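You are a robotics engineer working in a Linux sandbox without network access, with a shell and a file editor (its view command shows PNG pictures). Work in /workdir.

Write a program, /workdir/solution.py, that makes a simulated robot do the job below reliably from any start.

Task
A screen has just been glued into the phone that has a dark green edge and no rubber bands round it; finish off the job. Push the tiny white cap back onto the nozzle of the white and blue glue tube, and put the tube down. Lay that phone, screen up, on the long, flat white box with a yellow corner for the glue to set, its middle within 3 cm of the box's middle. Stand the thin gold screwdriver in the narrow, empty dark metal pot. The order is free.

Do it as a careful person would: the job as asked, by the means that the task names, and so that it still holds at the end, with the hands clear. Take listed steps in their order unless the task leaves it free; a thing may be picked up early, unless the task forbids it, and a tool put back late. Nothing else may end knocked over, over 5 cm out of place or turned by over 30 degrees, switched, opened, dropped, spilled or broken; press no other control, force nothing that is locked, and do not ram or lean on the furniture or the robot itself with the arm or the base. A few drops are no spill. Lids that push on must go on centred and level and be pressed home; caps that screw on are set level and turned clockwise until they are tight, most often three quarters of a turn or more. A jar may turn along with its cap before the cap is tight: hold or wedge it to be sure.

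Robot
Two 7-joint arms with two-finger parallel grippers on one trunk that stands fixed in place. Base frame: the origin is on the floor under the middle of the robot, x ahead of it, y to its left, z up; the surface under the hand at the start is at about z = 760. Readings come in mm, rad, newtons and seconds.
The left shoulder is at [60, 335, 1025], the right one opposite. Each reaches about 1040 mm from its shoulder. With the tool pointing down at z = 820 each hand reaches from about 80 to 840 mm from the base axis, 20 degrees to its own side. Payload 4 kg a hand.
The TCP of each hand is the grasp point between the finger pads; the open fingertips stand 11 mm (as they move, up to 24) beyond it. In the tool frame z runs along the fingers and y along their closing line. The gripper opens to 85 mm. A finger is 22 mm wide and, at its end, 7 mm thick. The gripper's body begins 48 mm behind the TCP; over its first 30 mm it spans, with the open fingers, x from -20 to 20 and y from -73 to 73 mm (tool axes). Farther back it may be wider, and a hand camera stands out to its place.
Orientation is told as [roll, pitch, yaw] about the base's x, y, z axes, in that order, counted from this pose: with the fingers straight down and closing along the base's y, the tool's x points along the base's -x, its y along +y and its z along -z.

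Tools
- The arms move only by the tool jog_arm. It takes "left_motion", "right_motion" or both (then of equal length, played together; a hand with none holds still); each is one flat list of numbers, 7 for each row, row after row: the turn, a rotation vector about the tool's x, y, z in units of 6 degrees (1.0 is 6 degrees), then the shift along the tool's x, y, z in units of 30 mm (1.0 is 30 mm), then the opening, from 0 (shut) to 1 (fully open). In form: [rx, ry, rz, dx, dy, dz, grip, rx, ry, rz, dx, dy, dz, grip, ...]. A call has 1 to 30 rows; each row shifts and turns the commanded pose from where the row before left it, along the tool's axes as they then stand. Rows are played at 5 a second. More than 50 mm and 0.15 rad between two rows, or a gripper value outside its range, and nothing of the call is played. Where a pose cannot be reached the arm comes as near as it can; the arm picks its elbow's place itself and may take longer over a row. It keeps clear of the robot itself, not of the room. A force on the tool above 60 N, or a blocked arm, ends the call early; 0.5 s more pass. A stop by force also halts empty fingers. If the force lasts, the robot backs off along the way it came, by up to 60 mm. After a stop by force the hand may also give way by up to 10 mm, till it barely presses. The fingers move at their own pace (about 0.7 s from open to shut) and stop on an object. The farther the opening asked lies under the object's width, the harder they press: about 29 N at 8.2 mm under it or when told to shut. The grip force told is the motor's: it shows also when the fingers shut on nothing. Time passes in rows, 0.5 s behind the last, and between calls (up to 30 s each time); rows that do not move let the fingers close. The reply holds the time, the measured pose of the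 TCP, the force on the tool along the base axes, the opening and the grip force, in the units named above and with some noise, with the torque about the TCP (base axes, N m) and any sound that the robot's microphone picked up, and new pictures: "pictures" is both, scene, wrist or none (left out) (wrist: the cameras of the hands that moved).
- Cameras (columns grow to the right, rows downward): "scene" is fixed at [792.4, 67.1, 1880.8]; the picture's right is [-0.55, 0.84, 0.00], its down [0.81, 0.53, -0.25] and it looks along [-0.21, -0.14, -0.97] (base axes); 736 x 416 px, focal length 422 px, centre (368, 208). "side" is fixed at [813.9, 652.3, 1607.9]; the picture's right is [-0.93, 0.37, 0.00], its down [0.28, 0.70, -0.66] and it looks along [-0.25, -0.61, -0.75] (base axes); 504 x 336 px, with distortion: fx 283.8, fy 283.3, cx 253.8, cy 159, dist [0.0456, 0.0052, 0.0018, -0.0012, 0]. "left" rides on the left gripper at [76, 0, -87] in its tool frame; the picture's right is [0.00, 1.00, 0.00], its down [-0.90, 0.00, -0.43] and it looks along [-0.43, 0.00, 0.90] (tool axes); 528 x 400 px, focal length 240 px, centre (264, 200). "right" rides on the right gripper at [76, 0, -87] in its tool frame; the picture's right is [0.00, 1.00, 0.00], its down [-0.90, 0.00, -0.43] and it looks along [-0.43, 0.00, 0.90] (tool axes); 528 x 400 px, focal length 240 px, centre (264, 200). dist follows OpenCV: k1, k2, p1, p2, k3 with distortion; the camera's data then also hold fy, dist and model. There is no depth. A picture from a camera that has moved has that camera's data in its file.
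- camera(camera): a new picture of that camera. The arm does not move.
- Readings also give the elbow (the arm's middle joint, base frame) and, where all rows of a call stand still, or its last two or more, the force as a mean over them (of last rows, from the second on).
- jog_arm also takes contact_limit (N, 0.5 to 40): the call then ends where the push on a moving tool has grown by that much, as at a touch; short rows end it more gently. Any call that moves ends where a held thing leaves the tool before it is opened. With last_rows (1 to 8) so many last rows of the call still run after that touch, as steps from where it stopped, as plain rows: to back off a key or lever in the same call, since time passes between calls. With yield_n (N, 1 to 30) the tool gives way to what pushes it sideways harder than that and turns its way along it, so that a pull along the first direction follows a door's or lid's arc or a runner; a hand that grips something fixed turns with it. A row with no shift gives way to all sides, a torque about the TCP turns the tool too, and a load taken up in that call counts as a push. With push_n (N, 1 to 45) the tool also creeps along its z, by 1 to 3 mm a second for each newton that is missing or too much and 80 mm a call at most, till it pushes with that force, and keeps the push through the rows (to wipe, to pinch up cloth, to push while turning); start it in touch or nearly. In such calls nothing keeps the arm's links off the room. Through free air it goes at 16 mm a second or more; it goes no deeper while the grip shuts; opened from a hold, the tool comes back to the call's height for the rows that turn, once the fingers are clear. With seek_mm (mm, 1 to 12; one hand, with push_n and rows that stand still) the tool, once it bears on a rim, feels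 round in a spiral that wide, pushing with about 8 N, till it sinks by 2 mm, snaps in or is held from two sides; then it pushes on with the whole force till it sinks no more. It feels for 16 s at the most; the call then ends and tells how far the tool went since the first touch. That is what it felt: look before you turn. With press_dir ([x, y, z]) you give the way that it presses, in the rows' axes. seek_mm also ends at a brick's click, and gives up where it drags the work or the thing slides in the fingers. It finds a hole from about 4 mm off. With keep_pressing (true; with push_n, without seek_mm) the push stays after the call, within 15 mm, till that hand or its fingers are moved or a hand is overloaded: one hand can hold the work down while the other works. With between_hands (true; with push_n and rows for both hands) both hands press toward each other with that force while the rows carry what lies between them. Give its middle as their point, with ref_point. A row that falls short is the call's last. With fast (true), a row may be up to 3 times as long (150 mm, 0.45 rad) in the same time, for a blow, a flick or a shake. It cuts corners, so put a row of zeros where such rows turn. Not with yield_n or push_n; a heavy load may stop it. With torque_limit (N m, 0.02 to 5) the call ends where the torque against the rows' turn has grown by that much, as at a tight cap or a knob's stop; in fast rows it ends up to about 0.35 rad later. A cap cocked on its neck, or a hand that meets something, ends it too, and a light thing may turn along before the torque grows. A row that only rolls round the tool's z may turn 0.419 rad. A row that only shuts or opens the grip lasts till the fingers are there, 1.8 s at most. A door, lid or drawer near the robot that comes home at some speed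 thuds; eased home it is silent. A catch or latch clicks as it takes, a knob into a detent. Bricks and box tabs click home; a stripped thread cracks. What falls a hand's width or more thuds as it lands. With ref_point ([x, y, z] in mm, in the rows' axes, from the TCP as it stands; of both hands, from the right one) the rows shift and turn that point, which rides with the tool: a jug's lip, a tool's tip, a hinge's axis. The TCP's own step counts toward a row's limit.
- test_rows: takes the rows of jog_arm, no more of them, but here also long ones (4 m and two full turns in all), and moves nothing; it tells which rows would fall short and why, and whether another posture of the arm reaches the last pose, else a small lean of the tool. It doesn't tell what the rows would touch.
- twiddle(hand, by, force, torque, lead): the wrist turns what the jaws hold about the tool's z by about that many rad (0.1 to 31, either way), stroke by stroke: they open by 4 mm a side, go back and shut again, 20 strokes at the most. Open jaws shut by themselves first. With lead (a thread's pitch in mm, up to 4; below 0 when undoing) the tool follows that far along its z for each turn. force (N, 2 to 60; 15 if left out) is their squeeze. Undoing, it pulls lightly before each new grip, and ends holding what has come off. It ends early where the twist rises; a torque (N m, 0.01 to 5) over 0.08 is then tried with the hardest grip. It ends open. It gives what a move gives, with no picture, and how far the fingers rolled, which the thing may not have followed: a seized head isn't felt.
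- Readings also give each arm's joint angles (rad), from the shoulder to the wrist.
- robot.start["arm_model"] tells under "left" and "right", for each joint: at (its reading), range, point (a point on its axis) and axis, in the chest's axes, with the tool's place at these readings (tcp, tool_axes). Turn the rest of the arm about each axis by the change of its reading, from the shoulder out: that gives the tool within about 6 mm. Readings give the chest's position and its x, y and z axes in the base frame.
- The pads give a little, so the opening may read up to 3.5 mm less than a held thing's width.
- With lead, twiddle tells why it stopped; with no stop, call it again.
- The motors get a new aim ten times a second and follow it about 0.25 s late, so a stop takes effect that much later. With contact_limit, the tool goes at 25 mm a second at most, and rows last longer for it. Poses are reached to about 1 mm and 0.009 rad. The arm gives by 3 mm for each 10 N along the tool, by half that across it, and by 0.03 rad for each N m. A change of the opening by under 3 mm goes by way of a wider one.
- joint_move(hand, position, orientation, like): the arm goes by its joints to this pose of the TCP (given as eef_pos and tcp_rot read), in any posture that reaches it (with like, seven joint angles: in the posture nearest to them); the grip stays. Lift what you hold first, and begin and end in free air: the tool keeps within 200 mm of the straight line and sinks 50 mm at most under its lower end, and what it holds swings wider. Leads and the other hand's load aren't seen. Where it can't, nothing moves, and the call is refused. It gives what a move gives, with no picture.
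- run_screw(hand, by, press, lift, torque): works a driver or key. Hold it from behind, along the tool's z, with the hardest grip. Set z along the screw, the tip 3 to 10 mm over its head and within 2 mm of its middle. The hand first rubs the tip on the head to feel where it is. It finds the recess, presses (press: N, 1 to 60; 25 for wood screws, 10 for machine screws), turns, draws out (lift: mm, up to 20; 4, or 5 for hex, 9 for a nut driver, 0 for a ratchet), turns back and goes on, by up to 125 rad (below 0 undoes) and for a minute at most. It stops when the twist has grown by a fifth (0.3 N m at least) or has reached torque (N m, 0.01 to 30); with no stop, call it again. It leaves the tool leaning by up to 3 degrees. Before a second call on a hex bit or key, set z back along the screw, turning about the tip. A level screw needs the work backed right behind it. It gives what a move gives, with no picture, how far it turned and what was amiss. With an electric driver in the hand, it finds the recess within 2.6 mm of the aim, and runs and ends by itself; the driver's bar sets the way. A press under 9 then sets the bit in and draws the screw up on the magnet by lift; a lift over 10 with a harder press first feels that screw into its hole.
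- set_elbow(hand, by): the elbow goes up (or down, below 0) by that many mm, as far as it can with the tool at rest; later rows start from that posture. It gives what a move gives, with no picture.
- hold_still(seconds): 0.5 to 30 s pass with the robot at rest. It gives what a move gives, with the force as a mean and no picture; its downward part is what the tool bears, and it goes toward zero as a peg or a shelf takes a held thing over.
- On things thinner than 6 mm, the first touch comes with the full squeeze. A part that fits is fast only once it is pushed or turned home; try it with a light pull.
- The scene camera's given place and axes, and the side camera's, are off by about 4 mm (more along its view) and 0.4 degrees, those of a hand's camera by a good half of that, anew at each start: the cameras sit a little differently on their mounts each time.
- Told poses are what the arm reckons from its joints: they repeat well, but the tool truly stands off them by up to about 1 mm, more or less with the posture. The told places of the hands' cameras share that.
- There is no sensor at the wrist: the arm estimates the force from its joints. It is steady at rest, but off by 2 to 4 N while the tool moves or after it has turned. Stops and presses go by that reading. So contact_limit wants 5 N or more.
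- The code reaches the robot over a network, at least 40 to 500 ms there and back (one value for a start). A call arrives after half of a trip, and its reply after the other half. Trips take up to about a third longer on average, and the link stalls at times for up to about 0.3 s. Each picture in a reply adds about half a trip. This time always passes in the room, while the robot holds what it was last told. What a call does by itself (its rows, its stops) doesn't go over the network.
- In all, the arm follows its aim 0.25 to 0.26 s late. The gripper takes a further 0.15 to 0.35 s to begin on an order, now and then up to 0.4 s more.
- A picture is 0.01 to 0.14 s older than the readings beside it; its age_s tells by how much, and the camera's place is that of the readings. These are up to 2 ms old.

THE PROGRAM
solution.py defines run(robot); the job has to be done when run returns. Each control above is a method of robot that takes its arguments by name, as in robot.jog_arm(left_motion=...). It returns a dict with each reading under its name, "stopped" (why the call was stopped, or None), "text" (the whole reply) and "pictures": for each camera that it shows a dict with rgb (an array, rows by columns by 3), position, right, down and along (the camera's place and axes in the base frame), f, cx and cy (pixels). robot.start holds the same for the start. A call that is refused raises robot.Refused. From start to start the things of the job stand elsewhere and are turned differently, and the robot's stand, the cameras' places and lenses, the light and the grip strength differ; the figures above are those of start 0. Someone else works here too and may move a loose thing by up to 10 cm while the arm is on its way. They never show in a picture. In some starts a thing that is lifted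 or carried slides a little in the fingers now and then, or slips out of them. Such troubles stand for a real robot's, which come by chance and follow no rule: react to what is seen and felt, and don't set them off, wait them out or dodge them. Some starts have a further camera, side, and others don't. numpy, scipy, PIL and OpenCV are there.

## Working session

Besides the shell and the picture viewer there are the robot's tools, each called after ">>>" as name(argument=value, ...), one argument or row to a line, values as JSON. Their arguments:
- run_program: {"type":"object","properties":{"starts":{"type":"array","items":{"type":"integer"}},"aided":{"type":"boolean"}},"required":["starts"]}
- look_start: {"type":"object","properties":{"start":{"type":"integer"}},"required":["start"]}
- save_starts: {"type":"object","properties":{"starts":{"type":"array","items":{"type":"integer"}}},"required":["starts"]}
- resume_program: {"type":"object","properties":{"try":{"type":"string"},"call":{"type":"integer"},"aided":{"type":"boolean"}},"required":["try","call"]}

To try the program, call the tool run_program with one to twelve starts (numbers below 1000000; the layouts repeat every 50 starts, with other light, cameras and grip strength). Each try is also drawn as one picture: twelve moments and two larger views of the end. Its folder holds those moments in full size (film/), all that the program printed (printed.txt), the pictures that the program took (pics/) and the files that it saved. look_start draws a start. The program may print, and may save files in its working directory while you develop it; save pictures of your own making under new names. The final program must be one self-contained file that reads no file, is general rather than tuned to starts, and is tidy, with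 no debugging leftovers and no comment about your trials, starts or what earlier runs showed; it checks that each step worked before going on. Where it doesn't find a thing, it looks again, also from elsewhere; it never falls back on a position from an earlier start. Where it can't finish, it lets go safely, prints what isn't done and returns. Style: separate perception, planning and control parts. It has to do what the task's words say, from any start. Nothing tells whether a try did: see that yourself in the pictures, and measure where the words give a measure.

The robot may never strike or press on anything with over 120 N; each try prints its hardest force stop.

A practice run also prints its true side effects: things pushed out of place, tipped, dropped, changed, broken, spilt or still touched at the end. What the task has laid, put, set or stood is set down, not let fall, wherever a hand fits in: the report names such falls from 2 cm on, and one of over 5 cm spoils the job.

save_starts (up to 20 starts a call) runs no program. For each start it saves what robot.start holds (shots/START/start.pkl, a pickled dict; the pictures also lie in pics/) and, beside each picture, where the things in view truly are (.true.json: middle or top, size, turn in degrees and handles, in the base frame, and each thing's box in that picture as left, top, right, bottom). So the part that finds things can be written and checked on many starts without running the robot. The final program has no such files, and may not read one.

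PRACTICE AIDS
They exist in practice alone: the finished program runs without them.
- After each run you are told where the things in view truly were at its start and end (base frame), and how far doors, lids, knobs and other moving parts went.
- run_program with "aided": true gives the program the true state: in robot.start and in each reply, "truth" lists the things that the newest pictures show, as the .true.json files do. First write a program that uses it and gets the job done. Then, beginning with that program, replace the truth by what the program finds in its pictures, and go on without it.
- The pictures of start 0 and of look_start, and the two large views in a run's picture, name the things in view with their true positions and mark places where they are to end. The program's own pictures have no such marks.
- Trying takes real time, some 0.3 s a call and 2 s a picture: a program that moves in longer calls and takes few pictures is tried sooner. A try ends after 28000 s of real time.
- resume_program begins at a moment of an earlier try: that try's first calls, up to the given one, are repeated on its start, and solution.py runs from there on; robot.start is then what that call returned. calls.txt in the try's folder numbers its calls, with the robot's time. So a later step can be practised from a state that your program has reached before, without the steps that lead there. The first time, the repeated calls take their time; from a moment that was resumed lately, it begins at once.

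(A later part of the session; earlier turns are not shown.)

```bash
cd /workdir; cat src/22_plan.py
```

```text
@functools.lru_cache(maxsize=64)
def hand_points(gap):
    """Points that fill the finger pads, and points that fill the rest of the hand."""
    clouds = []
    for part in hand_parts(gap):
        for axis in range(3):
            near, far = part.take(0, axis), part.take(1, axis)
            count = 2 + int(np.linalg.norm(far - near, axis=-1).max() / (6 if len(clouds) < 2 else 16))
            part = np.linspace(near, far, count, axis=axis)
        clouds.append(part.reshape(-1, 3))
    return np.vstack(clouds[:2]), np.vstack(clouds[2:])


def hand_boxes(tool, gap):
    """A hand as obstacles for the other one."""
    bounds = [(part.min((0, 1, 2)), part.max((0, 1, 2))) for part in hand_parts(gap)]
    return [Thing("hand", tool @ frame((low + high) / 2), tuple(high - low)) for low, high in bounds]


def leaning(yaw, lean):
    """The tool pointing down and leaning towards this heading, with its camera on that side."""
    return axes_from(heading(yaw) * np.sin(lean) - Z * np.cos(lean), heading(yaw))


def pinch_pose(spot, yaw, lean, width, lowest):
    """The tool pose whose pads hold the spot squarely, with the fingertips ending at the height lowest."""
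    rotation, slope = leaning(yaw, lean), max(abs(lean), 1e-3)
    depth = spot[2] - lowest
    towards = np.sign(lean) if lean else 1.0
    middle = (min(22 * np.cos(slope), depth / np.tan(slope)) - depth * np.tan(slope)) / 2
    corner = spot - heading(yaw) * towards * middle - Z * depth
    return frame(corner - rotation @ [-11 * towards, 0, finger_reach(width)], rotation)


@dataclass
class Grip:
    """How a kind of thing is held: its width there, the range of gaps that mean it is held, the opening to come
    with, and the fingertips' height over its support."""
    width: float
    least: float
    most: float
    opening: float
    floor: float


# Thin things are taken with the fingertips aimed this far up, so that they surely rest on the bench.
TOUCH_DOWN = -2.3
GRIPS = {"tube": Grip(35, 15, 45, 56, -0.3), "cap": Grip(10.5, 4, 14, 30, 1.0),
         "driver": Grip(7, 2.5, 12, 26, TOUCH_DOWN), "phone": Grip(74, 60, 79, 85, -0.3)}
HOVER = 60.0


@dataclass
class Grasp:
    side: str
    tool: np.ndarray
    thing: Thing
    cost: float

    def tool_for(self, thing_pose):
        return thing_pose @ np.linalg.inv(self.thing.pose) @ self.tool

    def load(self, thing, tool):
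        """The thing in the tool frame after the fingers, really standing at tool, have centred and squared it."""
        pose = np.linalg.inv(self.tool) @ self.thing.pose
        pose[[0, 2], 3] = apply(np.linalg.inv(tool), thing.centre)[[0, 2]]
        return thing.at(pose)


@dataclass
class Push:
    side: str
    start: np.ndarray
    way: np.ndarray
    outcome: Thing


class Planner:
    """Chooses grasps, places and paths that the arms reach and that keep clear of what is on the bench."""

    REACH = 715.0
    HAND_LENGTH = 309.5
    SIDE_LIMIT = 650.0

    def __init__(self, kinematics, bench):
        self.kinematics, self.bench = kinematics, bench

    def among(self, obstacles):
        """The planner for the same bench with these further things around."""
        return Planner(self.kinematics, replace(self.bench, clutter=self.bench.clutter + obstacles))

    def clearance(self, tool, gap, ignore=(), load=None, side_limit=SIDE_LIMIT):
        """The least distance from the hand, and from points that it carries, to the things around."""
        pads, body = (apply(tool, cloud) for cloud in hand_points(gap))
        points = np.vstack([pads, body] + ([] if load is None else [apply(tool, load)]))
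        if np.abs(points[:, 1]).max() > side_limit:
            return -np.inf
        return min(self.bench.distance(points, ignore), 2 * (body[:, 2].min() - BENCH_Z - TOUCH_DOWN))

    def costs(self, side, tools, gap, ignore=(), rise=HOVER, least=5.0):
        """What each tool pose costs, coming down on it from this much higher; infinite where it can't be taken."""
        tools = np.array(tools)
        raised = tools.copy()
        raised[:, 2, 3] += rise
        joints, margin = self.kinematics[side].solve(np.concatenate([tools, raised]))
        margin = np.minimum(margin, 2.75 - np.abs(joints[:, 6])).reshape(2, -1).min(0)
        crossing = -OUTWARD[side] * np.stack([tools[:, 1, 3], tools[:, 1, 3] - self.HAND_LENGTH * tools[:, 1, 2]])
        costs = np.full(len(tools), np.inf)
        for k in np.flatnonzero((margin > 0) & (crossing[0] < 290) & (crossing[1] < 270)):
            room = min(self.clearance(shifted(tools[k], Z * up), gap, ignore) for up in (0, 30))
            if room > least:
                costs[k] = 2 * max(0, 0.3 - margin[k]) + max(0, 20 - room) / 12 + max(0, crossing[:, k].max()) / 500
        return costs

    def within_reach(self, side, tool):
        """The pose, drawn level towards the shoulder as far as is needed to reach it."""
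        arm = tool[:3, 3] - tool[:3, 2] * self.HAND_LENGTH - self.kinematics[side].shoulder
        excess = np.linalg.norm(arm[:2]) - np.sqrt(max(self.REACH ** 2 - arm[2] ** 2, 0))
        return shifted(tool, -unit(arm * [1, 1, 0]) * max(excess, 0))

    def overhead(self, side, tool):
        """The pose, raised well over everything on the bench."""
        return self.within_reach(side, shifted(tool, Z * max(0, BENCH_Z + 230 - tool[2, 3])))

    def viewpoint(self, thing):
        """The side and the tool pose for a close look at a small thing from above, or None."""
        choices = list(itertools.product(np.radians([0, 40, -40, 80, -80]), np.radians([25.5, 40]), (175, 225)))
        tools = []
        for yaw, lean, distance in choices:
            rotation = leaning(yaw, lean)
            tools.append(frame(thing.centre - rotation @ (CAMERA_MOUNT + CAMERA_AXIS * distance), rotation))
        for side in reversed(SIDES):
            costs = self.costs(side, tools, FULL_GAP, rise=20, least=20) + np.abs(choices) @ [0.3, 1, 0.02]
            if costs.min() < np.inf:
                return side, tools[costs.argmin()]
        return None

    @staticmethod
    def parking(side):
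        return frame([440, OUTWARD[side] * 430, BENCH_Z + 240], leaning(0, 0.2))

    def route(self, side, start, joints, end, gap, load=None, ignore=()):
        """The lowest clear path between two poses that keeps the wrist within its range, or None."""
        kinematics = self.kinematics[side]
        hint = kinematics.yaw_between(joints, kinematics.solve(end)[0][0])
        cloud = np.vstack([*hand_points(gap)] + ([] if load is None else [load]))
        level = straight_path(start, end, hint)
        far = pose_gap(start, end)[0] > 60 or pose_gap(start, end)[1] > 0.3
        floor = BENCH_Z + (25 if load is not None or not far else 115)
        for lift in range(0, 161, 20):
            lows = np.array([apply(pose, cloud)[:, 2].min() for pose in level])
            path = [self.within_reach(side, shifted(pose, Z * max(0, floor + lift - low)))
                    for pose, low in zip(level, lows)]
            *rooms, first, last = (self.clearance(pose, gap, ignore, load, self.SIDE_LIMIT + 30)
                                   for pose in path + [start, end])
            if min(rooms) > (25 if far else min(15, first - 1, last - 1)):
                return path + [end]
        return None

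    def grasps(self, thing, sides, along, yaws, leans, liked_lean):
        """The grasps of a thing at a spot along its length, best first. Leans are in degrees."""
        grip, flat = GRIPS[thing.name], thing.resting(thing.centre, thing.yaw)
        floor = TOUCH_DOWN if thing.name == "cap" and not thing.upright else grip.floor
        choices = list(itertools.product(yaws, leans))
        tools = [thing.pose @ np.linalg.inv(flat.pose)
                 @ pinch_pose(flat.centre + flat.axis * along, yaw, np.radians(lean), grip.width, BENCH_Z + floor)
                 for yaw, lean in choices]
        # The fingertips may come right down on what a raised thing lies on.
        probes = [shifted(tool, Z * (4.5 - floor) * thing.raised) for tool in tools]
        found = [Grasp(side, tool, thing, cost + abs(lean - liked_lean) / 60) for side in sides
                 for tool, (_, lean), cost in zip(tools, choices, self.costs(side, probes, grip.opening, [thing.name], least=3))
                 if cost < np.inf]
        return sorted(found, key=lambda grasp: grasp.cost)

    def middle_grasps(self, thing):
        """Any grasp across a thing, as near to its middle as there is room for."""
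        yaws = thing.yaw + np.radians(range(0, 360, 45 if thing.upright else 180))
        for along in {"tube": (10, 25, -8), "driver": (-12, 6, -36), "phone": (0, 22, -22, 40, -40), "cap": (0,)}[thing.name]:
            grasps = self.grasps(thing, SIDES, along, yaws, range(-15, 51, 5), 0)
            if grasps:
                return grasps
        return []

    def tube_grasp(self, tube):
        """A grasp for the left hand that leaves the nozzle free and in its camera's view, or None."""
        return next(iter(self.grasps(tube, ["left"], 10, [tube.yaw + np.pi], range(0, 41, 5), 15)), None)

    def cap_grasp(self, cap, tube_grasp):
        """A grasp for the right hand that leaves the mouth free and with which it can meet the left one, or None."""
        if cap.upright:
            grasps = self.grasps(cap, ["right"], 0, np.radians(range(0, 360, 15)), range(0, 31, 5), -30)
        else:
            grasps = self.grasps(cap, ["right"], 0, [cap.yaw], range(35, 51, 5), 200)
        return next((grasp for grasp in grasps[:1] if self.meeting(tube_grasp, grasp)), None)

    def driver_grasps(self, driver):
        """Grasps at the handle's end, with the tip in the camera's view."""
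        return self.grasps(driver, SIDES, -36, [driver.yaw], range(20, 51, 5), 30)

    def placement(self, grasp, targets, ignore=(), rise=HOVER):
        """The best of the (thing's pose, cost) targets for this grasp, as (cost, thing's pose)."""
        tools = [grasp.tool_for(pose) for pose, _ in targets]
        costs = self.costs(grasp.side, tools, GRIPS[grasp.thing.name].opening, [grasp.thing.name, *ignore], rise)
        costs += [cost for _, cost in targets]
        return costs.min(), targets[costs.argmin()][0]

    def transfer(self, grasps, place):
        """The grasp that is best both for picking and for the placement that place(grasp) finds, or None."""
        totals = [grasp.cost + place(grasp)[0] for grasp in grasps]
        return grasps[int(np.argmin(totals))] if totals and min(totals) < np.inf else None

    def into_pot(self, grasp):
        pot = self.bench["pot"]
        targets = [(Thing.standing("driver", pot.centre, yaw, BENCH_Z + POT_FLOOR).pose, 0.0)
                   for yaw in np.radians(range(0, 360, 12))]
        return self.placement(grasp, targets, ["pot"], rise=95)

    def onto_box(self, grasp):
        box = self.bench["box"]
        targets = [(Thing.lying("phone", box.centre, box.yaw + off, BENCH_Z + box.size[2]).pose,
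                    1.5 * abs(wrap(off, np.pi))) for off in np.radians(range(0, 360, 6))]
        return self.placement(grasp, targets, ["box"], rise=45)

    def driver_grasp(self, driver):
        return self.transfer(self.driver_grasps(driver), self.into_pot)

    def phone_grasp(self, phone):
        return self.transfer(self.middle_grasps(phone), self.onto_box)

    def meeting(self, tube_grasp, cap_grasp):
        """Where the tube is held out and how the cap comes onto it, as the poses of the two when joined, or None.

        The left hand can wait there while the right hand takes the cap.
        """
        best, least = None, np.inf
        spins = np.radians(range(-180, 180, 15))
        heights_and_rises = ((85, 30), (85, 45), (130, 30), (130, 45), (85, 15), (135, 60), (145, 75))
        for dx, y, (height, rise) in itertools.product((110, 85, 60, 160), (-10, 50, -70, 120, -140, 190), heights_and_rises):
            nozzle = turn(X, -np.radians(rise)) @ -Y
            mouth = np.array([self.bench.near_edge + dx, y, BENCH_Z + height])
            tube = frame(mouth - nozzle * SIZES["tube"][0] / 2, axes_from(np.cross(nozzle, X), nozzle))
            left = tube_grasp.tool_for(tube)
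            cost = (2 * abs(dx - 110) + abs(y + 10) + height - 85) / 200 + abs(rise - 30) / 60
            if cost >= least or self.bench.distance(tube_grasp.thing.at(tube).points(), ["tube", "cap"]) < 12:
                continue
            if min(hands_apart(left, shifted(cap_grasp.tool, Z * up), mouth) for up in (0, HOVER, 2 * HOVER)) < 40:
                continue
            cost += self.costs("left", [left], GRIPS["tube"].opening, ["tube", "cap"], rise=20, least=20)[0]
            if cost >= least:
                continue
            caps = [cap_seat(tube) @ frame([0, 0, 0], turn(X, spin)) for spin in spins]
            rights = [cap_grasp.tool_for(cap) for cap in caps]
            costs = sum(self.costs("right", [shifted(tool, nozzle * back) for tool in rights], GRIPS["cap"].opening,
                                   ["tube", "cap"], rise=20, least=15) for back in (0, 60))
            costs += [cost + 1 - tool[0, 0] for tool in rights]
            for k in np.argsort(costs):
                if costs[k] < least and hands_apart(left, rights[k]) > 12:
                    best, least = (tube, caps[k]), costs[k]
        return best

    @staticmethod
    def cap_tool(tube, cap_grasp, back, offset=(0, 0)):
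        """The tool pose that holds the cap's mouth in line with the nozzle, this far before its seat."""
        cap = cap_grasp.thing
        rotation = axes_from(-tube.axis, cap.pose[:3, 1]) @ axes_from(X, Y).T
        centre = apply(tube.pose, [(tube.size[0] + cap.size[0]) / 2 + back, *offset])
        return cap_grasp.tool_for(frame(centre, rotation))

    def free_places(self, thing, yaws, near):
        """The thing as it would rest on free places of the bench, those near this point first."""
        spots = [(self.bench.near_edge + depth, y) for depth in range(70, 221, 30) for y in range(-420, 421, 30)]
        spots.sort(key=lambda spot: np.linalg.norm(spot - near[:2]))
        places = (thing.resting(spot, yaw) for spot, yaw in itertools.product(spots, yaws))
        return (place for place in places if self.bench.has_room(place, 22))

    def relocation(self, thing, suits):
        """A grasp and a free place on the bench from which the thing can be taken as suits(thing) demands."""
        grasps = self.middle_grasps(thing)
        near = 0.7 * np.array([self.bench.near_edge + 110, 0, BENCH_Z]) + 0.3 * thing.centre
        yaws = np.radians([0] if thing.upright else [45, 0, 90, 135, 180, 225, 270, 315])
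        for goal in itertools.islice(self.free_places(thing, yaws, near), 200 if grasps else 0):
            if suits(goal):
                grasp = self.transfer(grasps, lambda grasp: self.placement(grasp, [(goal.pose, 0.0)]))
                if grasp:
                    return grasp, goal
        return None

    def unblocking(self, thing):
        """The relocation of a neighbour that keeps the hands from this thing, or None."""
        for name in sorted(GRIPS.keys() & self.bench.things.keys() - {thing.name}):
            neighbour = self.bench[name]
            if neighbour.distance(thing.points()).min() < 70:
                others = {key: other for key, other in self.bench.things.items() if key != name}
                freed = Planner(self.kinematics, replace(self.bench, things=others))
                if freed.middle_grasps(thing) or freed.push(thing, freed.middle_grasps):
                    relocation = self.relocation(neighbour, lambda goal: thing.distance(goal.points()).min() > 110)
                    if relocation:
                        return relocation
        return None

    def near_home(self, grasp, home):
        """The best placement of a thing on, or just beside, the place where it used to rest."""
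        targets = []
        for dx, dy, off in itertools.product((0, -18, 18), (0, -18, 18), (0, -0.2, 0.2)):
            place = home.resting(home.centre + [dx, dy, 0], home.yaw + off)
            if self.bench.distance(place.points(), [home.name]) > 8:
                targets.append((place.pose, np.hypot(dx, dy) / 30 + 2 * abs(off)))
        return self.placement(grasp, targets) if targets else (np.inf, None)

    def anywhere(self, grasp, origin):
        """A pose in which a held thing can be put down: where it came from, or else on a free place nearby."""
        cost, pose = self.near_home(grasp, origin)
        places = self.free_places(origin, origin.yaw + np.radians([0, 45, -45, 90, -90]), grasp.thing.centre)
        while cost == np.inf:
            targets = [(place.pose, k / 20) for k, place in enumerate(itertools.islice(places, 20))]
            if not targets:
                return origin.pose
            cost, pose = self.placement(grasp, targets)
        return pose

    def push(self, thing, suits):
        """A push with shut fingers after which a lying thing suits, or else at least lies nearer or more freely."""
        def room(stage):
            return self.bench.distance(stage.points(), [thing.name])

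        def merit(stage):
            return min(room(stage), 30) - max(stage.centre[0] - self.bench.near_edge - 130, 0)

        fallback, most, space = None, merit(thing) + 3, min(6, room(thing) - 1.5)
        for touches in pushing_spots(thing):
            for distance, (touch, way) in itertools.product((25, 40, 55, 70, 90, 110), touches):
                sweep = slide(thing, touch, way * distance)
                if not all(self.bench.has_room(stage, space, margin=0) for stage in sweep):
                    continue
                done = suits(sweep[-1]) and suits(sweep[-2])
                if (done or merit(sweep[-1]) > most) and (push := self.push_from(touch, way, distance, sweep[-1])):
                    if done:
                        return push
                    fallback, most = push, merit(sweep[-1])
        return fallback

    def push_from(self, touch, across, distance, outcome):
        yaw, run_up = np.arctan2(-across[1], -across[0]), 12.0
        choices = list(itertools.product(np.radians([0, 15, -15, 30, -30]), np.radians(range(0, 51, 5))))
        tools = []
        for off, lean in choices:
            rotation = leaning(yaw + off, lean)
            corner = touch - across * (run_up + 6 * np.tan(lean) + 7 * abs(np.sin(off)))
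            tools.append(frame([*corner[:2], BENCH_Z + 2] - rotation @ [-11, 0, finger_reach(0)], rotation))
        way = across * (distance + run_up)
        best, least = None, np.inf
        for side in SIDES:
            costs = (self.costs(side, tools, 0, [outcome.name]) + [abs(off) + lean for off, lean in choices]
                     + self.costs(side, [shifted(tool, way) for tool in tools], 0, [outcome.name]))
            if costs.min() < least:
                best, least = Push(side, tools[costs.argmin()], way, outcome), costs.min()
        return best


def hands_apart(left, right, *left_load):
    """The least distance between the hand that holds the tube and the hand that is open for the cap."""
    clouds = [apply(tool, np.vstack(hand_points(gap)))
              for tool, gap in ((left, GRIPS["tube"].width), (right, GRIPS["cap"].opening))]
    return spatial.cKDTree(np.vstack([clouds[0], *left_load])).query(clouds[1])[0].min()


def pushing_spots(thing):
    """Where a thing can be touched and which way it is pushed from there: on its far side, its near side, its ends."""
    along = heading(thing.yaw) * thing.size[0] / 2
    across = heading(thing.yaw + np.pi / 2) * thing.size[1] / 2
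    across *= -np.sign(across[0])
    for side in (1, -1):
        yield [(thing.centre + along * share - across * side, unit(across) * side) for share in (0.7, -0.7, 0.4, -0.4, 0)]
    if thing.name == "phone":
        yield [(thing.centre - along * end - across * share, unit(along * end + across * share * slant))
               for end in (1, -1) for share in (0.55, -0.55) for slant in (1, 1.7)]


def slide(thing, touch, way):
    """The stages that a flat thing passes when one point of it is pushed along the bench."""
    steps = int(np.linalg.norm(way) / 8) + 1
    gyration = (0.38 * np.hypot(*thing.size[:2])) ** 2
    grabbed = apply(np.linalg.inv(thing.pose), touch)
    stages = [thing]
    for _ in range(steps):
        now = stages[-1]
        lever = now.pose[:3, :3] @ grabbed
        sideways = np.array([-lever[1], lever[0]])
        shift = np.linalg.solve(np.eye(2) + np.outer(sideways, sideways) / gyration, way[:2] / steps)
        stages.append(Thing.lying(thing.name, now.centre[:2] + shift, now.yaw + sideways @ shift / gyration))
    return stages
```

```bash
cd /workdir; cat src/30_control.py src/40_job.py
```

```text
# ======================================================================================================
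# Control
# ======================================================================================================

class Hand:
    """One arm with its gripper. It keeps track of the commanded pose, from which the robot counts its rows."""

    def __init__(self, rig, side):
        self.rig, self.side = rig, side
        self.aim = self.pose
        self.opening = FULL_GAP
        self.load = None

    def reading(self, name):
        return self.rig.readings[f"{self.side}_{name}"]

    @property
    def pose(self):
        rotation = Rotation.from_euler("xyz", self.reading("tcp_rot")).as_matrix() @ TOOL_DOWN
        return frame(self.reading("eef_pos"), rotation)

    @property
    def gap(self):
        return self.reading("finger_gap")

    @property
    def joints(self):
        return np.array(self.reading("joint angles"))

    @property
    def held(self):
        """The thing in the fingers, in the base frame."""
        return self.load.at(self.pose @ self.load.pose)

    @held.setter
    def held(self, thing):
        self.load = thing.at(np.linalg.inv(self.pose) @ thing.pose)

    @property
    def grasp(self):
        return Grasp(self.side, self.pose, self.held, 0.0)

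    def is_at(self, pose, within):
        distance, angle = pose_gap(self.pose, pose)
        return distance < within and angle < within / 100

    def play(self, poses, **options):
        """Plays one run of rows. Returns whether it went on to its end."""
        rows = []
        for before, after in zip([self.aim] + poses, poses):
            step = np.linalg.inv(before) @ after
            rows += [*turn_vector(step[:3, :3]) / np.radians(6), *step[:3, 3] / 30, self.opening / FULL_GAP]
        reply = self.rig.call("jog_arm", pictures="none", **{f"{self.side}_motion": np.array(rows).tolist()}, **options)
        if not reply["stopped"] and not self.is_at(poses[-1], 2.5):
            self.rig.call("hold_still", seconds=0.5)
        ended = not reply["stopped"] and ("contact_limit" in options or self.is_at(poses[-1], 8))
        self.aim = poses[-1] if ended else self.pose
        self.rig.check_loads()
        return ended

    def follow(self, path, step=40.0):
        """Follows a path through free air, where any standing error shows how the commanded pose really lies."""
        if not all(self.play(run) for run in timed([self.aim] + path, step)):
            return False
        self.aim = between(self.aim, self.pose, 0.3 if self.is_at(self.aim, 1.5) else 0.8)
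        return True

    def move(self, target, step=25.0):
        for _ in range(2):
            if not self.follow([target], step):
                raise Trouble(f"the {self.side} arm was held up")
            if self.is_at(target, 1.5):
                return

    def feel(self, target, limit=8.0):
        """Moves slowly until the target is reached or something is touched. Returns whether it touched."""
        return not all(self.play(run, contact_limit=limit) for run in timed([self.aim, target], 8.0))

    def set_opening(self, gap):
        self.opening = gap
        self.play([self.aim] * 3)

    def release(self):
        opening, self.load = GRIPS[self.load.name].opening, None
        self.set_opening(opening)

    def change_posture(self, target):
        """Goes to a pose by the joints, ending with the elbow up. Returns whether there was a way."""
        angles = Rotation.from_matrix(target[:3, :3] @ TOOL_DOWN).as_euler("xyz")
        joints = self.rig.kinematics[self.side].solve(target)[0][0]
        try:
            self.rig.call("joint_move", hand=self.side, position=target[:3, 3].tolist(),
                          orientation=angles.tolist(), like=joints.tolist())
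        except self.rig.robot.Refused:
            return False
        self.aim = self.pose
        self.rig.check_loads()
        return True


class Rig:
    """The link to the robot, with its latest readings."""

    def __init__(self, robot):
        self.robot, self.readings, self.sounds = robot, dict(robot.start), []
        chest = frame(robot.start["chest position"], np.array(robot.start["chest axes"]).T)
        self.kinematics = {side: Kinematics(robot.start["arm_model"][side], chest) for side in SIDES}
        self.hands = {side: Hand(self, side) for side in SIDES}

    def call(self, control, **arguments):
        reply = getattr(self.robot, control)(**arguments)
        self.readings.update(reply)
        self.sounds += re.findall(r"\w+", str(reply.get("heard", "")))
        if reply.get("stopped"):
            for hand in self.hands.values():
                hand.aim = hand.pose
        return reply

    def check_loads(self):
        for hand in self.hands.values():
            if hand.load and hand.gap < GRIPS[hand.load.name].least:
                thing, hand.load = hand.held, None
                raise Slip(thing)

    def picture(self, camera):
        return self.call("camera", camera=camera)["pictures"][camera]


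# ======================================================================================================
# The job
# ======================================================================================================

class Worker:
    """Looks, travels, picks and puts, and keeps the knowledge of the bench up to date while it does."""

    # Where a hand's camera is taken to look over the bench: y on its own side, and the tool's lean in degrees.
    VIEWPOINTS = ((130, 25.5), (265, 42), (400, 25.5))
    # Each new survey is made from somewhere else.
    SURVEY_SHIFTS = ((0, 0, 0), (-10, 50, -10), (5, -55, 10), (-15, 25, -30))

    def __init__(self, robot):
        self.rig = Rig(robot)
        self.hands = self.rig.hands
        self.bench = Bench()
        self.planner = Planner(self.rig.kinematics, self.bench)
        self.eyes = Eyes(self.bench)
        self.survey_shifts = itertools.cycle(self.SURVEY_SHIFTS)
        self.origins = {}

    def survey(self):
        """Looks over the whole bench, and again from elsewhere while something is missing."""
        if not self.bench.near_edge:
            self.eyes.find_near_edge([View(self.rig.picture("scene"))])
        shots = {side: [] for side in SIDES}
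        for shift in itertools.islice(self.survey_shifts, 3):
            for side, hand in self.hands.items():
                for y, lean in self.VIEWPOINTS:
                    rotation = leaning(0, np.radians(lean))
                    camera = np.add(shift, [self.bench.near_edge + 40, y, BENCH_Z + 345]) * [1, OUTWARD[side], 1]
                    self.travel(hand, frame(camera - rotation @ CAMERA_MOUNT, rotation))
                    shots[side].append((self.rig.picture(side), hand.pose))
                self.park(hand)
            self.eyes.survey(shots)
            if not self.bench.missing:
                return

    def look(self, hand):
        return self.eyes.view(hand.side, self.rig.picture(hand.side), hand.pose, hand.gap)

    def locate(self, name, hand):
        """The thing as the hand's camera now sees it."""
        thing = self.eyes.find_again(self.bench[name], self.look(hand))
        if thing is None:
            raise Trouble(f"the {name} is not where it was")
        self.bench.things[name] = thing
        return thing

    def inspect(self, name):
        """Takes a close look at a thing that is too small for a survey to tell which way round it lies."""
        if viewpoint := self.planner.viewpoint(self.bench[name]):
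            hand = self.hand_for(viewpoint[0], FULL_GAP)
            self.travel(hand, viewpoint[1])
            self.locate(name, hand)

    def regard_load(self, hand, destination=None):
        """Finds out how the held thing now sits in the fingers, and that its destination has not been moved."""
        view = self.look(hand)
        hand.held = find_held(hand.held, view)
        if destination and not self.eyes.is_still_there(self.bench[destination], view.without([hand.held])):
            raise Trouble(f"the {destination} is not where it was")

    def travel(self, hand, target, ignore=()):
        load = hand.load.points() if hand.load else None
        gap = hand.gap if hand.load else max(hand.gap, hand.opening)
        planner = self.planner.among([box for other in self.hands.values() if other is not hand and other.load
                                      for box in (other.held, *hand_boxes(other.pose, other.gap))])
        for _ in range(2):
            path = planner.route(hand.side, hand.aim, hand.joints, target, gap, load, ignore)
            if path is None:
                raise Trouble(f"the {hand.side} hand has no clear way")
            if hand.follow(path):
                return
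            if self.rig.readings["stopped"]:
                break
            hand.follow([self.planner.overhead(hand.side, hand.aim)])
            hand.change_posture(self.planner.overhead(hand.side, target))
        raise Trouble(f"the {hand.side} arm was held up")

    def park(self, hand):
        target = self.planner.parking(hand.side)
        if not hand.is_at(target, 10):
            self.travel(hand, target)
        if hand.opening < FULL_GAP:
            hand.set_opening(FULL_GAP)
        if abs(hand.joints[2]) > 0.6:
            hand.change_posture(target)

    def hand_for(self, side, opening):
        """The hand of this side, with the other one out of its way unless that is holding something."""
        for other in self.hands.values():
            if other.side != side and not other.load:
                self.park(other)
        self.hands[side].opening = opening
        return self.hands[side]

    def pick(self, grasp):
        name, grip = grasp.thing.name, GRIPS[grasp.thing.name]
        hand = self.hand_for(grasp.side, grip.opening)
        self.travel(hand, shifted(grasp.tool, Z * HOVER))
        for height in (25, None):
            thing = self.locate(name, hand)
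            if thing.axis @ grasp.thing.axis < 0.85:
                raise Trouble(f"the {name} does not lie as it seemed to")
            tool = grasp.tool_for(thing.pose)
            if height:
                hand.move(shifted(tool, Z * height))
        hand.feel(tool)
        if not hand.is_at(tool, 5):
            raise Trouble(f"the fingers did not get down beside the {name}")
        hand.set_opening(0)
        if not grip.least < hand.gap < grip.most:
            hand.set_opening(grip.opening)
            raise Trouble(f"the fingers did not close on the {name}")
        hand.load = grasp.load(thing, hand.pose)
        self.origins[name] = self.bench.things.pop(name)
        hand.move(shifted(hand.aim, Z * 35), step=12)
        return hand

    def put(self, hand, pose, ignore=()):
        self.travel(hand, shifted(hand.grasp.tool_for(pose), Z * 28), ignore)
        self.lower(hand, pose)

    def lower(self, hand, pose):
        """Feels down until the held thing rests in this pose, lets go of it and rises."""
        thing, tool = hand.held.at(pose), hand.grasp.tool_for(pose)
        hand.feel(shifted(tool, -Z * 1.5), limit=7)
        if not hand.is_at(tool, 18):
            raise Trouble(f"something is in the way of the {thing.name}")
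        hand.release()
        self.bench.things[thing.name] = thing
        hand.move(shifted(hand.aim, Z * HOVER))

    def grasp_for(self, name, plan):
        """What plan(thing) finds, once the thing has been moved or drawn to where it finds something."""
        planner = self.planner
        for _ in range(6):
            if name == "cap" and not self.bench[name].upright:
                self.inspect(name)
            thing = self.bench[name]
            if grasp := plan(thing):
                return grasp
            relocation = planner.relocation(thing, plan)
            if not relocation and (push := planner.push(thing, plan if name == "phone" else planner.middle_grasps)):
                self.draw_near(push)
            elif relocation := relocation or planner.unblocking(thing):
                self.put(self.pick(relocation[0]), relocation[1].pose)
            else:
                break
        raise Trouble(f"the {name} is out of reach")

    def draw_near(self, push):
        name, hand = push.outcome.name, self.hand_for(push.side, 0)
        self.travel(hand, shifted(push.start, Z * 25))
        hand.feel(push.start)
        if not hand.is_at(push.start, 4):
            raise Trouble(f"the fingers did not get down behind the {name}")
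        hand.feel(shifted(push.start, push.way), limit=20)
        hand.move(shifted(hand.aim, -unit(push.way) * 4))
        hand.move(shifted(hand.aim, Z * HOVER))
        self.park(hand)
        self.survey()

    def recover(self, trouble):
        """Sets down whatever is held, away from where something has fallen, and parks both hands."""
        for _ in range(4):
            if isinstance(trouble, Slip):
                self.bench.clutter.append(Thing("fallen", frame([*trouble.thing.centre[:2], BENCH_Z]), (180, 180, 24)))
            try:
                for hand in sorted(self.hands.values(), key=lambda hand: (bool(hand.load), hand.side == "left")):
                    if hand.load:
                        self.put(hand, self.planner.anywhere(hand.grasp, self.origins[hand.load.name]))
                    self.park(hand)
                return
            except Trouble as next_trouble:
                trouble = next_trouble
                for hand in self.hands.values():
                    hand.follow([self.planner.within_reach(hand.side, shifted(hand.aim, Z * 20))])


class Job(Worker):
    """The steps of the job, each with the test that tells whether it is done."""

    TRIES = 6
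    # Where the cap is tried, across the nozzle, when it does not go on at once.
    CAP_SEARCH = ((0, 0), (0, 0), (0, 4.5), (0, -4.5), (4.5, 0), (-4.5, 0))

    def __init__(self, robot):
        super().__init__(robot)
        self.tube_home = None

    def cap_tube(self):
        planner, left, right = self.planner, self.hands["left"], self.hands["right"]
        tube_grasp = self.grasp_for("tube", planner.tube_grasp)
        cap_grasp = self.grasp_for("cap", lambda cap: planner.cap_grasp(cap, tube_grasp))
        self.pick(self.grasp_for("tube", planner.tube_grasp))
        meeting = planner.meeting(left.grasp, cap_grasp)
        if not meeting:
            raise Trouble("there is no place for the two hands to meet")
        self.travel(left, left.grasp.tool_for(meeting[0]))
        self.pick(cap_grasp)
        self.join(left, right, meeting[1])
        self.bench.capped = True
        self.park(right)
        self.put(left, planner.anywhere(left.grasp, self.tube_home))

    def join(self, left, right, seat):
        """Pushes the cap onto the nozzle and lets go of it once it holds."""
        over_bench, rest = right.aim, left.aim
        for offset in self.CAP_SEARCH:
            if not right.is_at(over_bench, 5):
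                self.travel(right, over_bench)
            self.regard_load(right)
            self.travel(right, shifted(right.grasp.tool_for(seat), -seat[:3, 0] * 60))
            self.regard_load(left)
            axis, start = left.held.axis, self.planner.cap_tool(left.held, right.grasp, 17, offset)
            try:
                right.move(shifted(start, axis * 15))
                right.move(start)
                self.rig.sounds.clear()
                if right.feel(shifted(start, -axis * 58), limit=17) and self.holds(left, right, axis):
                    right.release()
                    return
            finally:
                right.follow([shifted(start, axis * 40)], step=12)
            left.move(rest)
        raise Trouble("the cap would not snap onto the nozzle")

    def holds(self, left, right, axis):
        """Whether the tube comes along with a light pull on the cap."""
        left_before, right_before = left.pose, right.aim
        right.feel(shifted(right_before, axis * 5), limit=20)
        came = (left.pose - left_before)[:3, 3] @ axis
        right.feel(right_before, limit=20)
        return "pop" not in self.rig.sounds and came > (1.0 if "snap" in self.rig.sounds else 3.0)

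    def stand_driver(self):
        hand = self.pick(self.grasp_for("driver", self.planner.driver_grasp))
        cost, pose = self.planner.into_pot(hand.grasp)
        if cost == np.inf:
            raise Trouble("the pot is out of reach")
        self.travel(hand, shifted(hand.grasp.tool_for(pose), Z * 95))
        for destination in (None, "pot"):
            self.regard_load(hand, destination)
            tool = hand.grasp.tool_for(pose)
            hand.move(shifted(tool, Z * 80))
        hand.feel(shifted(tool, -Z * 4), limit=6)
        if not hand.is_at(tool, 15):
            raise Trouble("the screwdriver did not go down into the pot")
        self.regard_load(hand, "pot")
        hand.release()
        hand.move(shifted(hand.aim, Z * 25 - hand.aim[:3, 2] * 35), step=12)
        self.bench.potted = driver_is_in(self.bench["pot"], [self.look(hand)])
        hand.move(shifted(hand.aim, Z * 40))

    def lay_phone(self):
        hand = self.pick(self.grasp_for("phone", self.planner.phone_grasp))
        cost, pose = self.planner.onto_box(hand.grasp)
        if cost == np.inf:
            raise Trouble("the box is out of reach")
        self.travel(hand, shifted(hand.grasp.tool_for(pose), Z * 28), ["box"])
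        self.regard_load(hand, "box")
        self.lower(hand, pose)

    def return_tube(self):
        def place(grasp):
            return self.planner.near_home(grasp, self.tube_home)

        hand = self.pick(self.grasp_for("tube", lambda tube: self.planner.transfer(self.planner.middle_grasps(tube), place)))
        self.put(hand, self.planner.anywhere(hand.grasp, self.tube_home))

    def phone_is_on_box(self):
        phone, box = (self.bench.things.get(name) for name in ("phone", "box"))
        return bool(phone and box) and np.linalg.norm(phone.centre - box.centre - Z * 13) < 22

    def tube_is_home(self):
        tube, home = self.bench.things.get("tube"), self.tube_home
        return not (tube and home) or (np.linalg.norm(tube.centre - home.centre) < 38 and tube.axis @ home.axis > 0.93)

    def run(self):
        steps = {"the cap is not on the tube": (lambda: self.bench.capped, self.cap_tube),
                 "the tube is not back in its place": (self.tube_is_home, self.return_tube),
                 "the screwdriver is not in the pot": (lambda: self.bench.potted, self.stand_driver),
                 "the phone is not on the box": (self.phone_is_on_box, self.lay_phone)}
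        tries = dict.fromkeys(steps, 0)
        for hand in self.hands.values():
            if not hand.change_posture(self.planner.parking(hand.side)):
                self.park(hand)
        for _ in range(self.TRIES * len(steps)):
            try:
                self.survey()
                self.tube_home = self.tube_home or self.bench.things.get("tube")
                pending = [fault for fault, (done, _) in steps.items() if not done() and tries[fault] < self.TRIES]
                if not pending:
                    break
                for fault in sorted(pending, key=lambda fault: tries[fault] // 3):
                    done, step = steps[fault]
                    if not done():
                        tries[fault] += 1
                        step()
                for hand in self.hands.values():
                    self.park(hand)
            except Trouble as trouble:
                print(f"Trying again: {trouble}.")
                self.recover(trouble)
        faults = [fault for fault, (done, _) in steps.items() if not done()]
        print("Not done: " + "; ".join(faults) + "." if faults else "The job is done.")


def run(robot):
    Job(robot).run()
```

```bash
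cd /workdir; cat src/10_view.py src/11_shapes.py
```

```text
# ======================================================================================================
# Perception
# ======================================================================================================

def ramp(values, low, high):
    return np.clip((values - low) / (high - low), 0, 1)


def colour_cues(image):
    """How much each pixel looks like each kind of surface, from 0 to 1, judged against the bench's wood."""
    red, green, blue = np.moveaxis(image, 2, 0)
    # Where the red channel is at its limit, pale yellow is overexposed wood.
    burnt = ramp(red, 242, 252) * ramp(blue / (green + 1), 0.35, 0.45)
    red = red + burnt * np.maximum(2 * green - blue - red, 0)
    warmth, saturation = (red - green) / (red + 12), (red - blue) / (red + 12)
    hue = (green - blue) / np.maximum(red - blue, 10)
    orange = (warmth > 0.18) & (warmth < 0.55) & (saturation > 0.4) & (red > 70)
    wood_level, wood_hue = (np.percentile(red[orange], 65), np.median(hue[orange])) if orange.any() else (200, 0.48)
    brightness = image.max(2) / wood_level
    dark = 1 - ramp(brightness, 0.3, 0.5)
    cool = 1 - ramp(warmth, 0.08, 0.2)
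    gold = ramp(hue - wood_hue, 0.05, 0.17) * ramp(saturation, 0.25, 0.45) * ramp(brightness, 0.2, 0.4)
    wood = (1 - dark) * (1 - cool) * (1 - gold)
    # Thin metal shows by how its colour differs from that of the wood right around it.
    ground = cv2.blur(image * wood[..., None], (41, 41)) / (cv2.blur(wood, (41, 41))[..., None] + 1e-3)
    redder, greener, bluer = np.moveaxis(np.log((image + 15) / (ground + 15)), 2, 0)
    steel = ramp(bluer - greener, 0.06, 0.22)
    return {"dark": dark, "dim": 1 - ramp(brightness, 0.42, 0.62), "wood": wood, "gold": gold,
            "pale": np.maximum(cool, steel) * ramp(brightness, 0.35, 0.6),
            "metal": ramp(greener - redder, 0.02, 0.08), "brass": ramp(greener - bluer, 0.04, 0.18), "steel": steel}


class View:
    """A picture with its camera. A hand's own fingers are masked in the pictures of its camera."""

    def __init__(self, picture, tool=None, gap=None, mount_error=np.zeros(3)):
        self.tool, self.gap = tool, gap
        self.position = np.array(picture["position"]) + (0 if tool is None else tool[:3, :3] @ mount_error)
        self.axes = np.array([picture[name] for name in ("right", "down", "along")])
        self.focal = np.array([picture["f"], picture.get("fy", picture["f"])])
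        self.centre = np.array([picture["cx"], picture["cy"]]) - 0.5
        self.distortion = picture.get("dist")
        self.image = cv2.GaussianBlur(np.asarray(picture["rgb"], np.float32), (0, 0), 0.6)
        self.cues = colour_cues(self.image)
        self.open = np.ones(self.image.shape[:2], np.float32)
        if tool is not None:
            for part in hand_parts(gap)[:7]:
                cv2.fillConvexPoly(self.open, self.silhouette(apply(tool, part)), 0)

    def silhouette(self, part):
        return np.int32(cv2.convexHull(self.project(part)).round())

    def without(self, things, rims=()):
        """The same view with these things masked, and with the rims of some others."""
        view = copy.copy(self)
        view.open = self.open.copy()
        for thing, filled_in in [(thing, True) for thing in things] + [(thing, False) for thing in rims]:
            for part in shape_of(thing):
                if ((part - self.position) @ self.axes[2]).min() > 5:
                    cv2.polylines(view.open, [self.silhouette(part)], True, 0, 4 if filled_in else 5)
                    if filled_in:
                        cv2.fillConvexPoly(view.open, self.silhouette(part), 0)
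        return view

    def project(self, points):
        """The pixels of points, one row for each."""
        local = (np.reshape(points, (-1, 3)) - self.position) @ self.axes.T
        x, y = (local[:, :2] / np.maximum(local[:, 2:], 1)).T
        if self.distortion is not None:
            k1, k2, p1, p2, k3 = self.distortion
            r2 = np.minimum(x * x + y * y, 2)
            radial = 1 + r2 * (k1 + r2 * (k2 + r2 * k3))
            x, y = (x * radial + 2 * p1 * x * y + p2 * (r2 + 2 * x * x),
                    y * radial + 2 * p2 * x * y + p1 * (r2 + 2 * y * y))
        return np.float32(np.clip(np.column_stack([x, y]) * self.focal + self.centre, -1e4, 1e4))

    def outline(self, parts, hidden_by=()):
        """Points on the outline of convex parts as seen from here, with their outward normals in the picture."""
        hulls = []
        for part in (*parts, *hidden_by):
            pixels = self.project(part)
            order = cv2.convexHull(pixels, returnPoints=False)[:, 0]
            hulls.append((np.reshape(part, (-1, 3))[order], pixels[order]))
        points, normals = [], []
        for k, (corners, pixels) in enumerate(hulls[:len(parts)]):
            steps = np.roll(pixels, -1, 0) - pixels
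            lengths = np.linalg.norm(steps, axis=1) + 1e-6
            stations = np.arange(0.5, lengths.sum(), max(1.5, lengths.sum() / 120))
            side = np.searchsorted(np.cumsum(lengths), stations).clip(0, len(steps) - 1)
            share = 1 - (np.cumsum(lengths)[side] - stations) / lengths[side]
            found = corners[side] + (np.roll(corners, -1, 0) - corners)[side] * share[:, None]
            free = np.array([all(cv2.pointPolygonTest(other, pixel.tolist(), True) < -1
                                 for j, (_, other) in enumerate(hulls) if j != k) for pixel in self.project(found)], bool)
            points.append(found[free])
            normals.append((steps[:, ::-1] * [1, -1] / lengths[:, None])[side][free])
        return np.vstack(points), np.vstack(normals)

    def edge_strength(self, pixels, normals, offsets):
        """How much it looks like the edge of a thing at each offset along each normal, from 0 to 1."""
        def along(image, shift):
            return sample(image, pixels[:, None] + normals[:, None] * (offsets + shift)[:, None])

        inner, outer = along(self.image, -1), along(self.image, 1)
        contrast = np.linalg.norm(outer - inner, axis=2) / (np.linalg.norm(outer + inner, axis=2) / 2 + 60)
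        wood, dark = (along(self.cues[cue], 2) - along(self.cues[cue], -2) for cue in ("wood", "dark"))
        return contrast / (contrast + 0.3) * (0.4 + 0.6 * np.maximum(wood, -dark).clip(0))


def sample(image, pixels, outside=cv2.BORDER_REPLICATE):
    return cv2.remap(image, np.float32(pixels), None, cv2.INTER_LINEAR, borderMode=outside)


def fit_outline(parts, pose, views, twists, stiffness=0.01, hidden_by=()):
    """The pose at which the outline of the parts lies best on edges in the views, and how well it does, from 0 to 1.

    Each twist is a way in which the pose may be off, as far as it may: a shift and a turn about the pose's origin.
    """
    twists, total, quality = np.array(twists, float), np.zeros(len(twists)), 0.0
    grid = np.array(list(itertools.product(np.linspace(-1, 1, 11 if len(twists) < 4 else 7), repeat=len(twists))))
    for scale in (1.0, 0.5, 0.25, 0.1):
        scores, count = np.zeros(len(grid)), 10
        for view in views:
            points, normals = view.outline([apply(pose, part) for part in parts], hidden_by)
            pixels = view.project(points)
            if len(points):
                around = pixels[:, None] + normals[:, None] * np.array([[-2], [2]])
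                keep = sample(view.open, around, cv2.BORDER_CONSTANT).min(1) > 0.9
                points, normals, pixels = points[keep], normals[keep], pixels[keep]
            if not len(points):
                continue
            motions = [twist[:3] + np.cross(twist[3:], points - pose[:3, 3]) for twist in twists * scale]
            rates = np.array([((view.project(points + motion / 10) - pixels) * normals).sum(1) * 10 for motion in motions])
            reach = int(np.abs(rates).sum(0).max() * 4) + 12
            strength = view.edge_strength(pixels, normals, np.arange(-reach, reach + 1) / 4)
            strength = ndimage.gaussian_filter1d(strength, 1 + np.abs(rates).mean() / 2, axis=1)
            scores += strength[np.arange(len(points)), np.rint(grid @ rates * 4).astype(int) + reach].sum(1)
            count += len(points)
        best = np.argmax(scores / count - stiffness * ((total + grid * scale) ** 2).sum(1))
        step, quality = grid[best] * scale @ twists, scores[best] / count
        total += grid[best] * scale
        pose = frame(pose[:3, 3] + step[:3], Rotation.from_rotvec(step[3:]).as_matrix() @ pose[:3, :3])
    return pose, quality


def twists(shifts=(), turns=()):
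    return [[*shift, 0, 0, 0] for shift in shifts] + [[0, 0, 0, *axis] for axis in turns]


def mount_error(shots):
    """How far a hand's camera sits from its told place, in the tool frame, as shown by where its open fingers appear.

    Each shot is a picture with the pose of the tool.
    """
    views = [View({**picture, "position": apply(np.linalg.inv(tool), picture["position"]),
                   **{name: picture[name] @ tool[:3, :3] for name in ("right", "down", "along")}})
             for picture, tool in shots]
    pad = np.array([(x * width, y, z) for width, z in ((9.4, 10.3), (11.3, -27.2)) for x in (-1, 1) for y in (42.5, 50.3)])
    pose, _ = fit_outline([pad, pad * [1, -1, 1]], np.eye(4), views, twists(8 * np.eye(3)),
                          hidden_by=hand_parts(FULL_GAP)[2:6])
    return -pose[:3, 3]


def lathe(*stations):
    """A convex part, from its cross-sections along x: (x, radius) or (x, half width, half height)."""
    angles = np.linspace(0, 2 * np.pi, 20, endpoint=False)
    return np.array([(x, radii[0] * np.cos(a), radii[-1] * np.sin(a)) for x, *radii in stations for a in angles])


def slab(size, rounding):
    """A flat convex part with rounded corners."""
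    angles = (np.arange(24) + 0.5) * np.pi / 12
    around = np.column_stack([np.cos(angles), np.sin(angles)])
    rim = np.sign(around) * (np.array(size[:2]) / 2 - rounding) + around * rounding
    return np.array([(*corner, z * size[2] / 2) for corner in rim for z in (-1, 1)])


SHAPES = {
    "tube": [lathe((-51, 21.8, 0.8), (36, 14.5, 12), (42, 5)), lathe((42, 4.5), (51, 4.5)), lathe((51, 0.7), (63, 0.7))],
    "cap": [lathe((9, 5.5), (2, 5), (-7.6, 2.1))],
    "driver": [lathe((-50, 2), (-48, 3.6), (12, 3.6), (20, 2)), lathe((20, 1.3), (50, 1.3))],
    "phone": [slab((*SIZES["phone"][:2], 2), 9)],
    "box": [slab(SIZES["box"], 0.5)],
    "pot": [lathe((-35, 16), (35, 16))[:, ::-1]],
}
# How far the outline of each thing is slid along and across it, and turned, when it is fitted to pictures.
LEEWAYS = {"tube": (8, 8, 0.13), "cap": (4, 4, 0.45), "driver": (2, 5, 0.08),
           "phone": (12, 12, 0.12), "box": (12, 12, 0.1), "pot": (5, 5, 0)}


def shape_of(thing):
    return [apply(thing.pose, part) for part in SHAPES[thing.name]] if thing.name in SHAPES else [thing.corners()]


def area(xs, ys):
    return np.array(list(itertools.product(xs, ys)), float)


def filled(length, width):
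    return area(*(np.linspace(-extent / 2, extent / 2, 2 + extent // 3) for extent in (length, width)))


def around(*corners):
    """Points along the polygon with these corners and their mirror images across the x axis."""
    loop = np.array([*corners, *[(x, -y) for x, y in corners[::-1]], corners[0]], float)
    return np.vstack([np.linspace(a, b, 2 + int(np.linalg.norm(b - a) / 3)) for a, b in zip(loop, loop[1:])])


def rings(*radii):
    return np.array([radius * heading(angle)[:2] for radius in radii for angle in np.arange(16) * np.pi / 8])


TUBE_BODY = np.array([(x, share * (16 - x / 16)) for x in range(-47, 37, 4) for share in (-0.9, -0.45, 0, 0.45, 0.9)])
# What tells each thing: (cue, whether it is there, at which height, at which points seen from above).
# Half of the first mark has to be in sight.
MARKS = {
    "box": [("wood", False, 18, filled(180, 87)), ("pale", True, 18, around((-91, 43), (91, 43))),
            ("wood", True, 9, around((-107, 60), (107, 60)))],
    "phone": [("wood", False, 8, filled(150, 66)), ("dark", True, 8, around((-73, 32), (73, 32))),
              ("dark", False, 4, around((-87, 45), (87, 45)))],
    "tube": [("pale", True, 11, TUBE_BODY), ("pale", False, 8, around((-57, 28), (36, 22), (52, 10)))],
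    "pot": [("dim", True, 3, rings(5, 11)), ("dim", True, 35, rings(5, 11)), ("wood", False, 70, rings(7, 13)),
            ("dark", False, 0, rings(25))],
    "driver": [("brass", True, 4, area(range(-46, 16), (-3, 3))), ("brass", False, 4, area(range(24, 50), (-3, 3))),
               ("metal", True, 4, area(range(-48, 49), [0])), ("metal", False, 4, around((-57, 8), (57, 8))),
               ("steel", True, 4, area(range(23, 48), [0])),
               ("steel", False, 4, around((-57, 4), (18, 4), (22, 7), (57, 7)))],
    "cap": [("pale", True, 5, rings(0.5, 2.5)), ("pale", False, 4, rings(14))],
}
```

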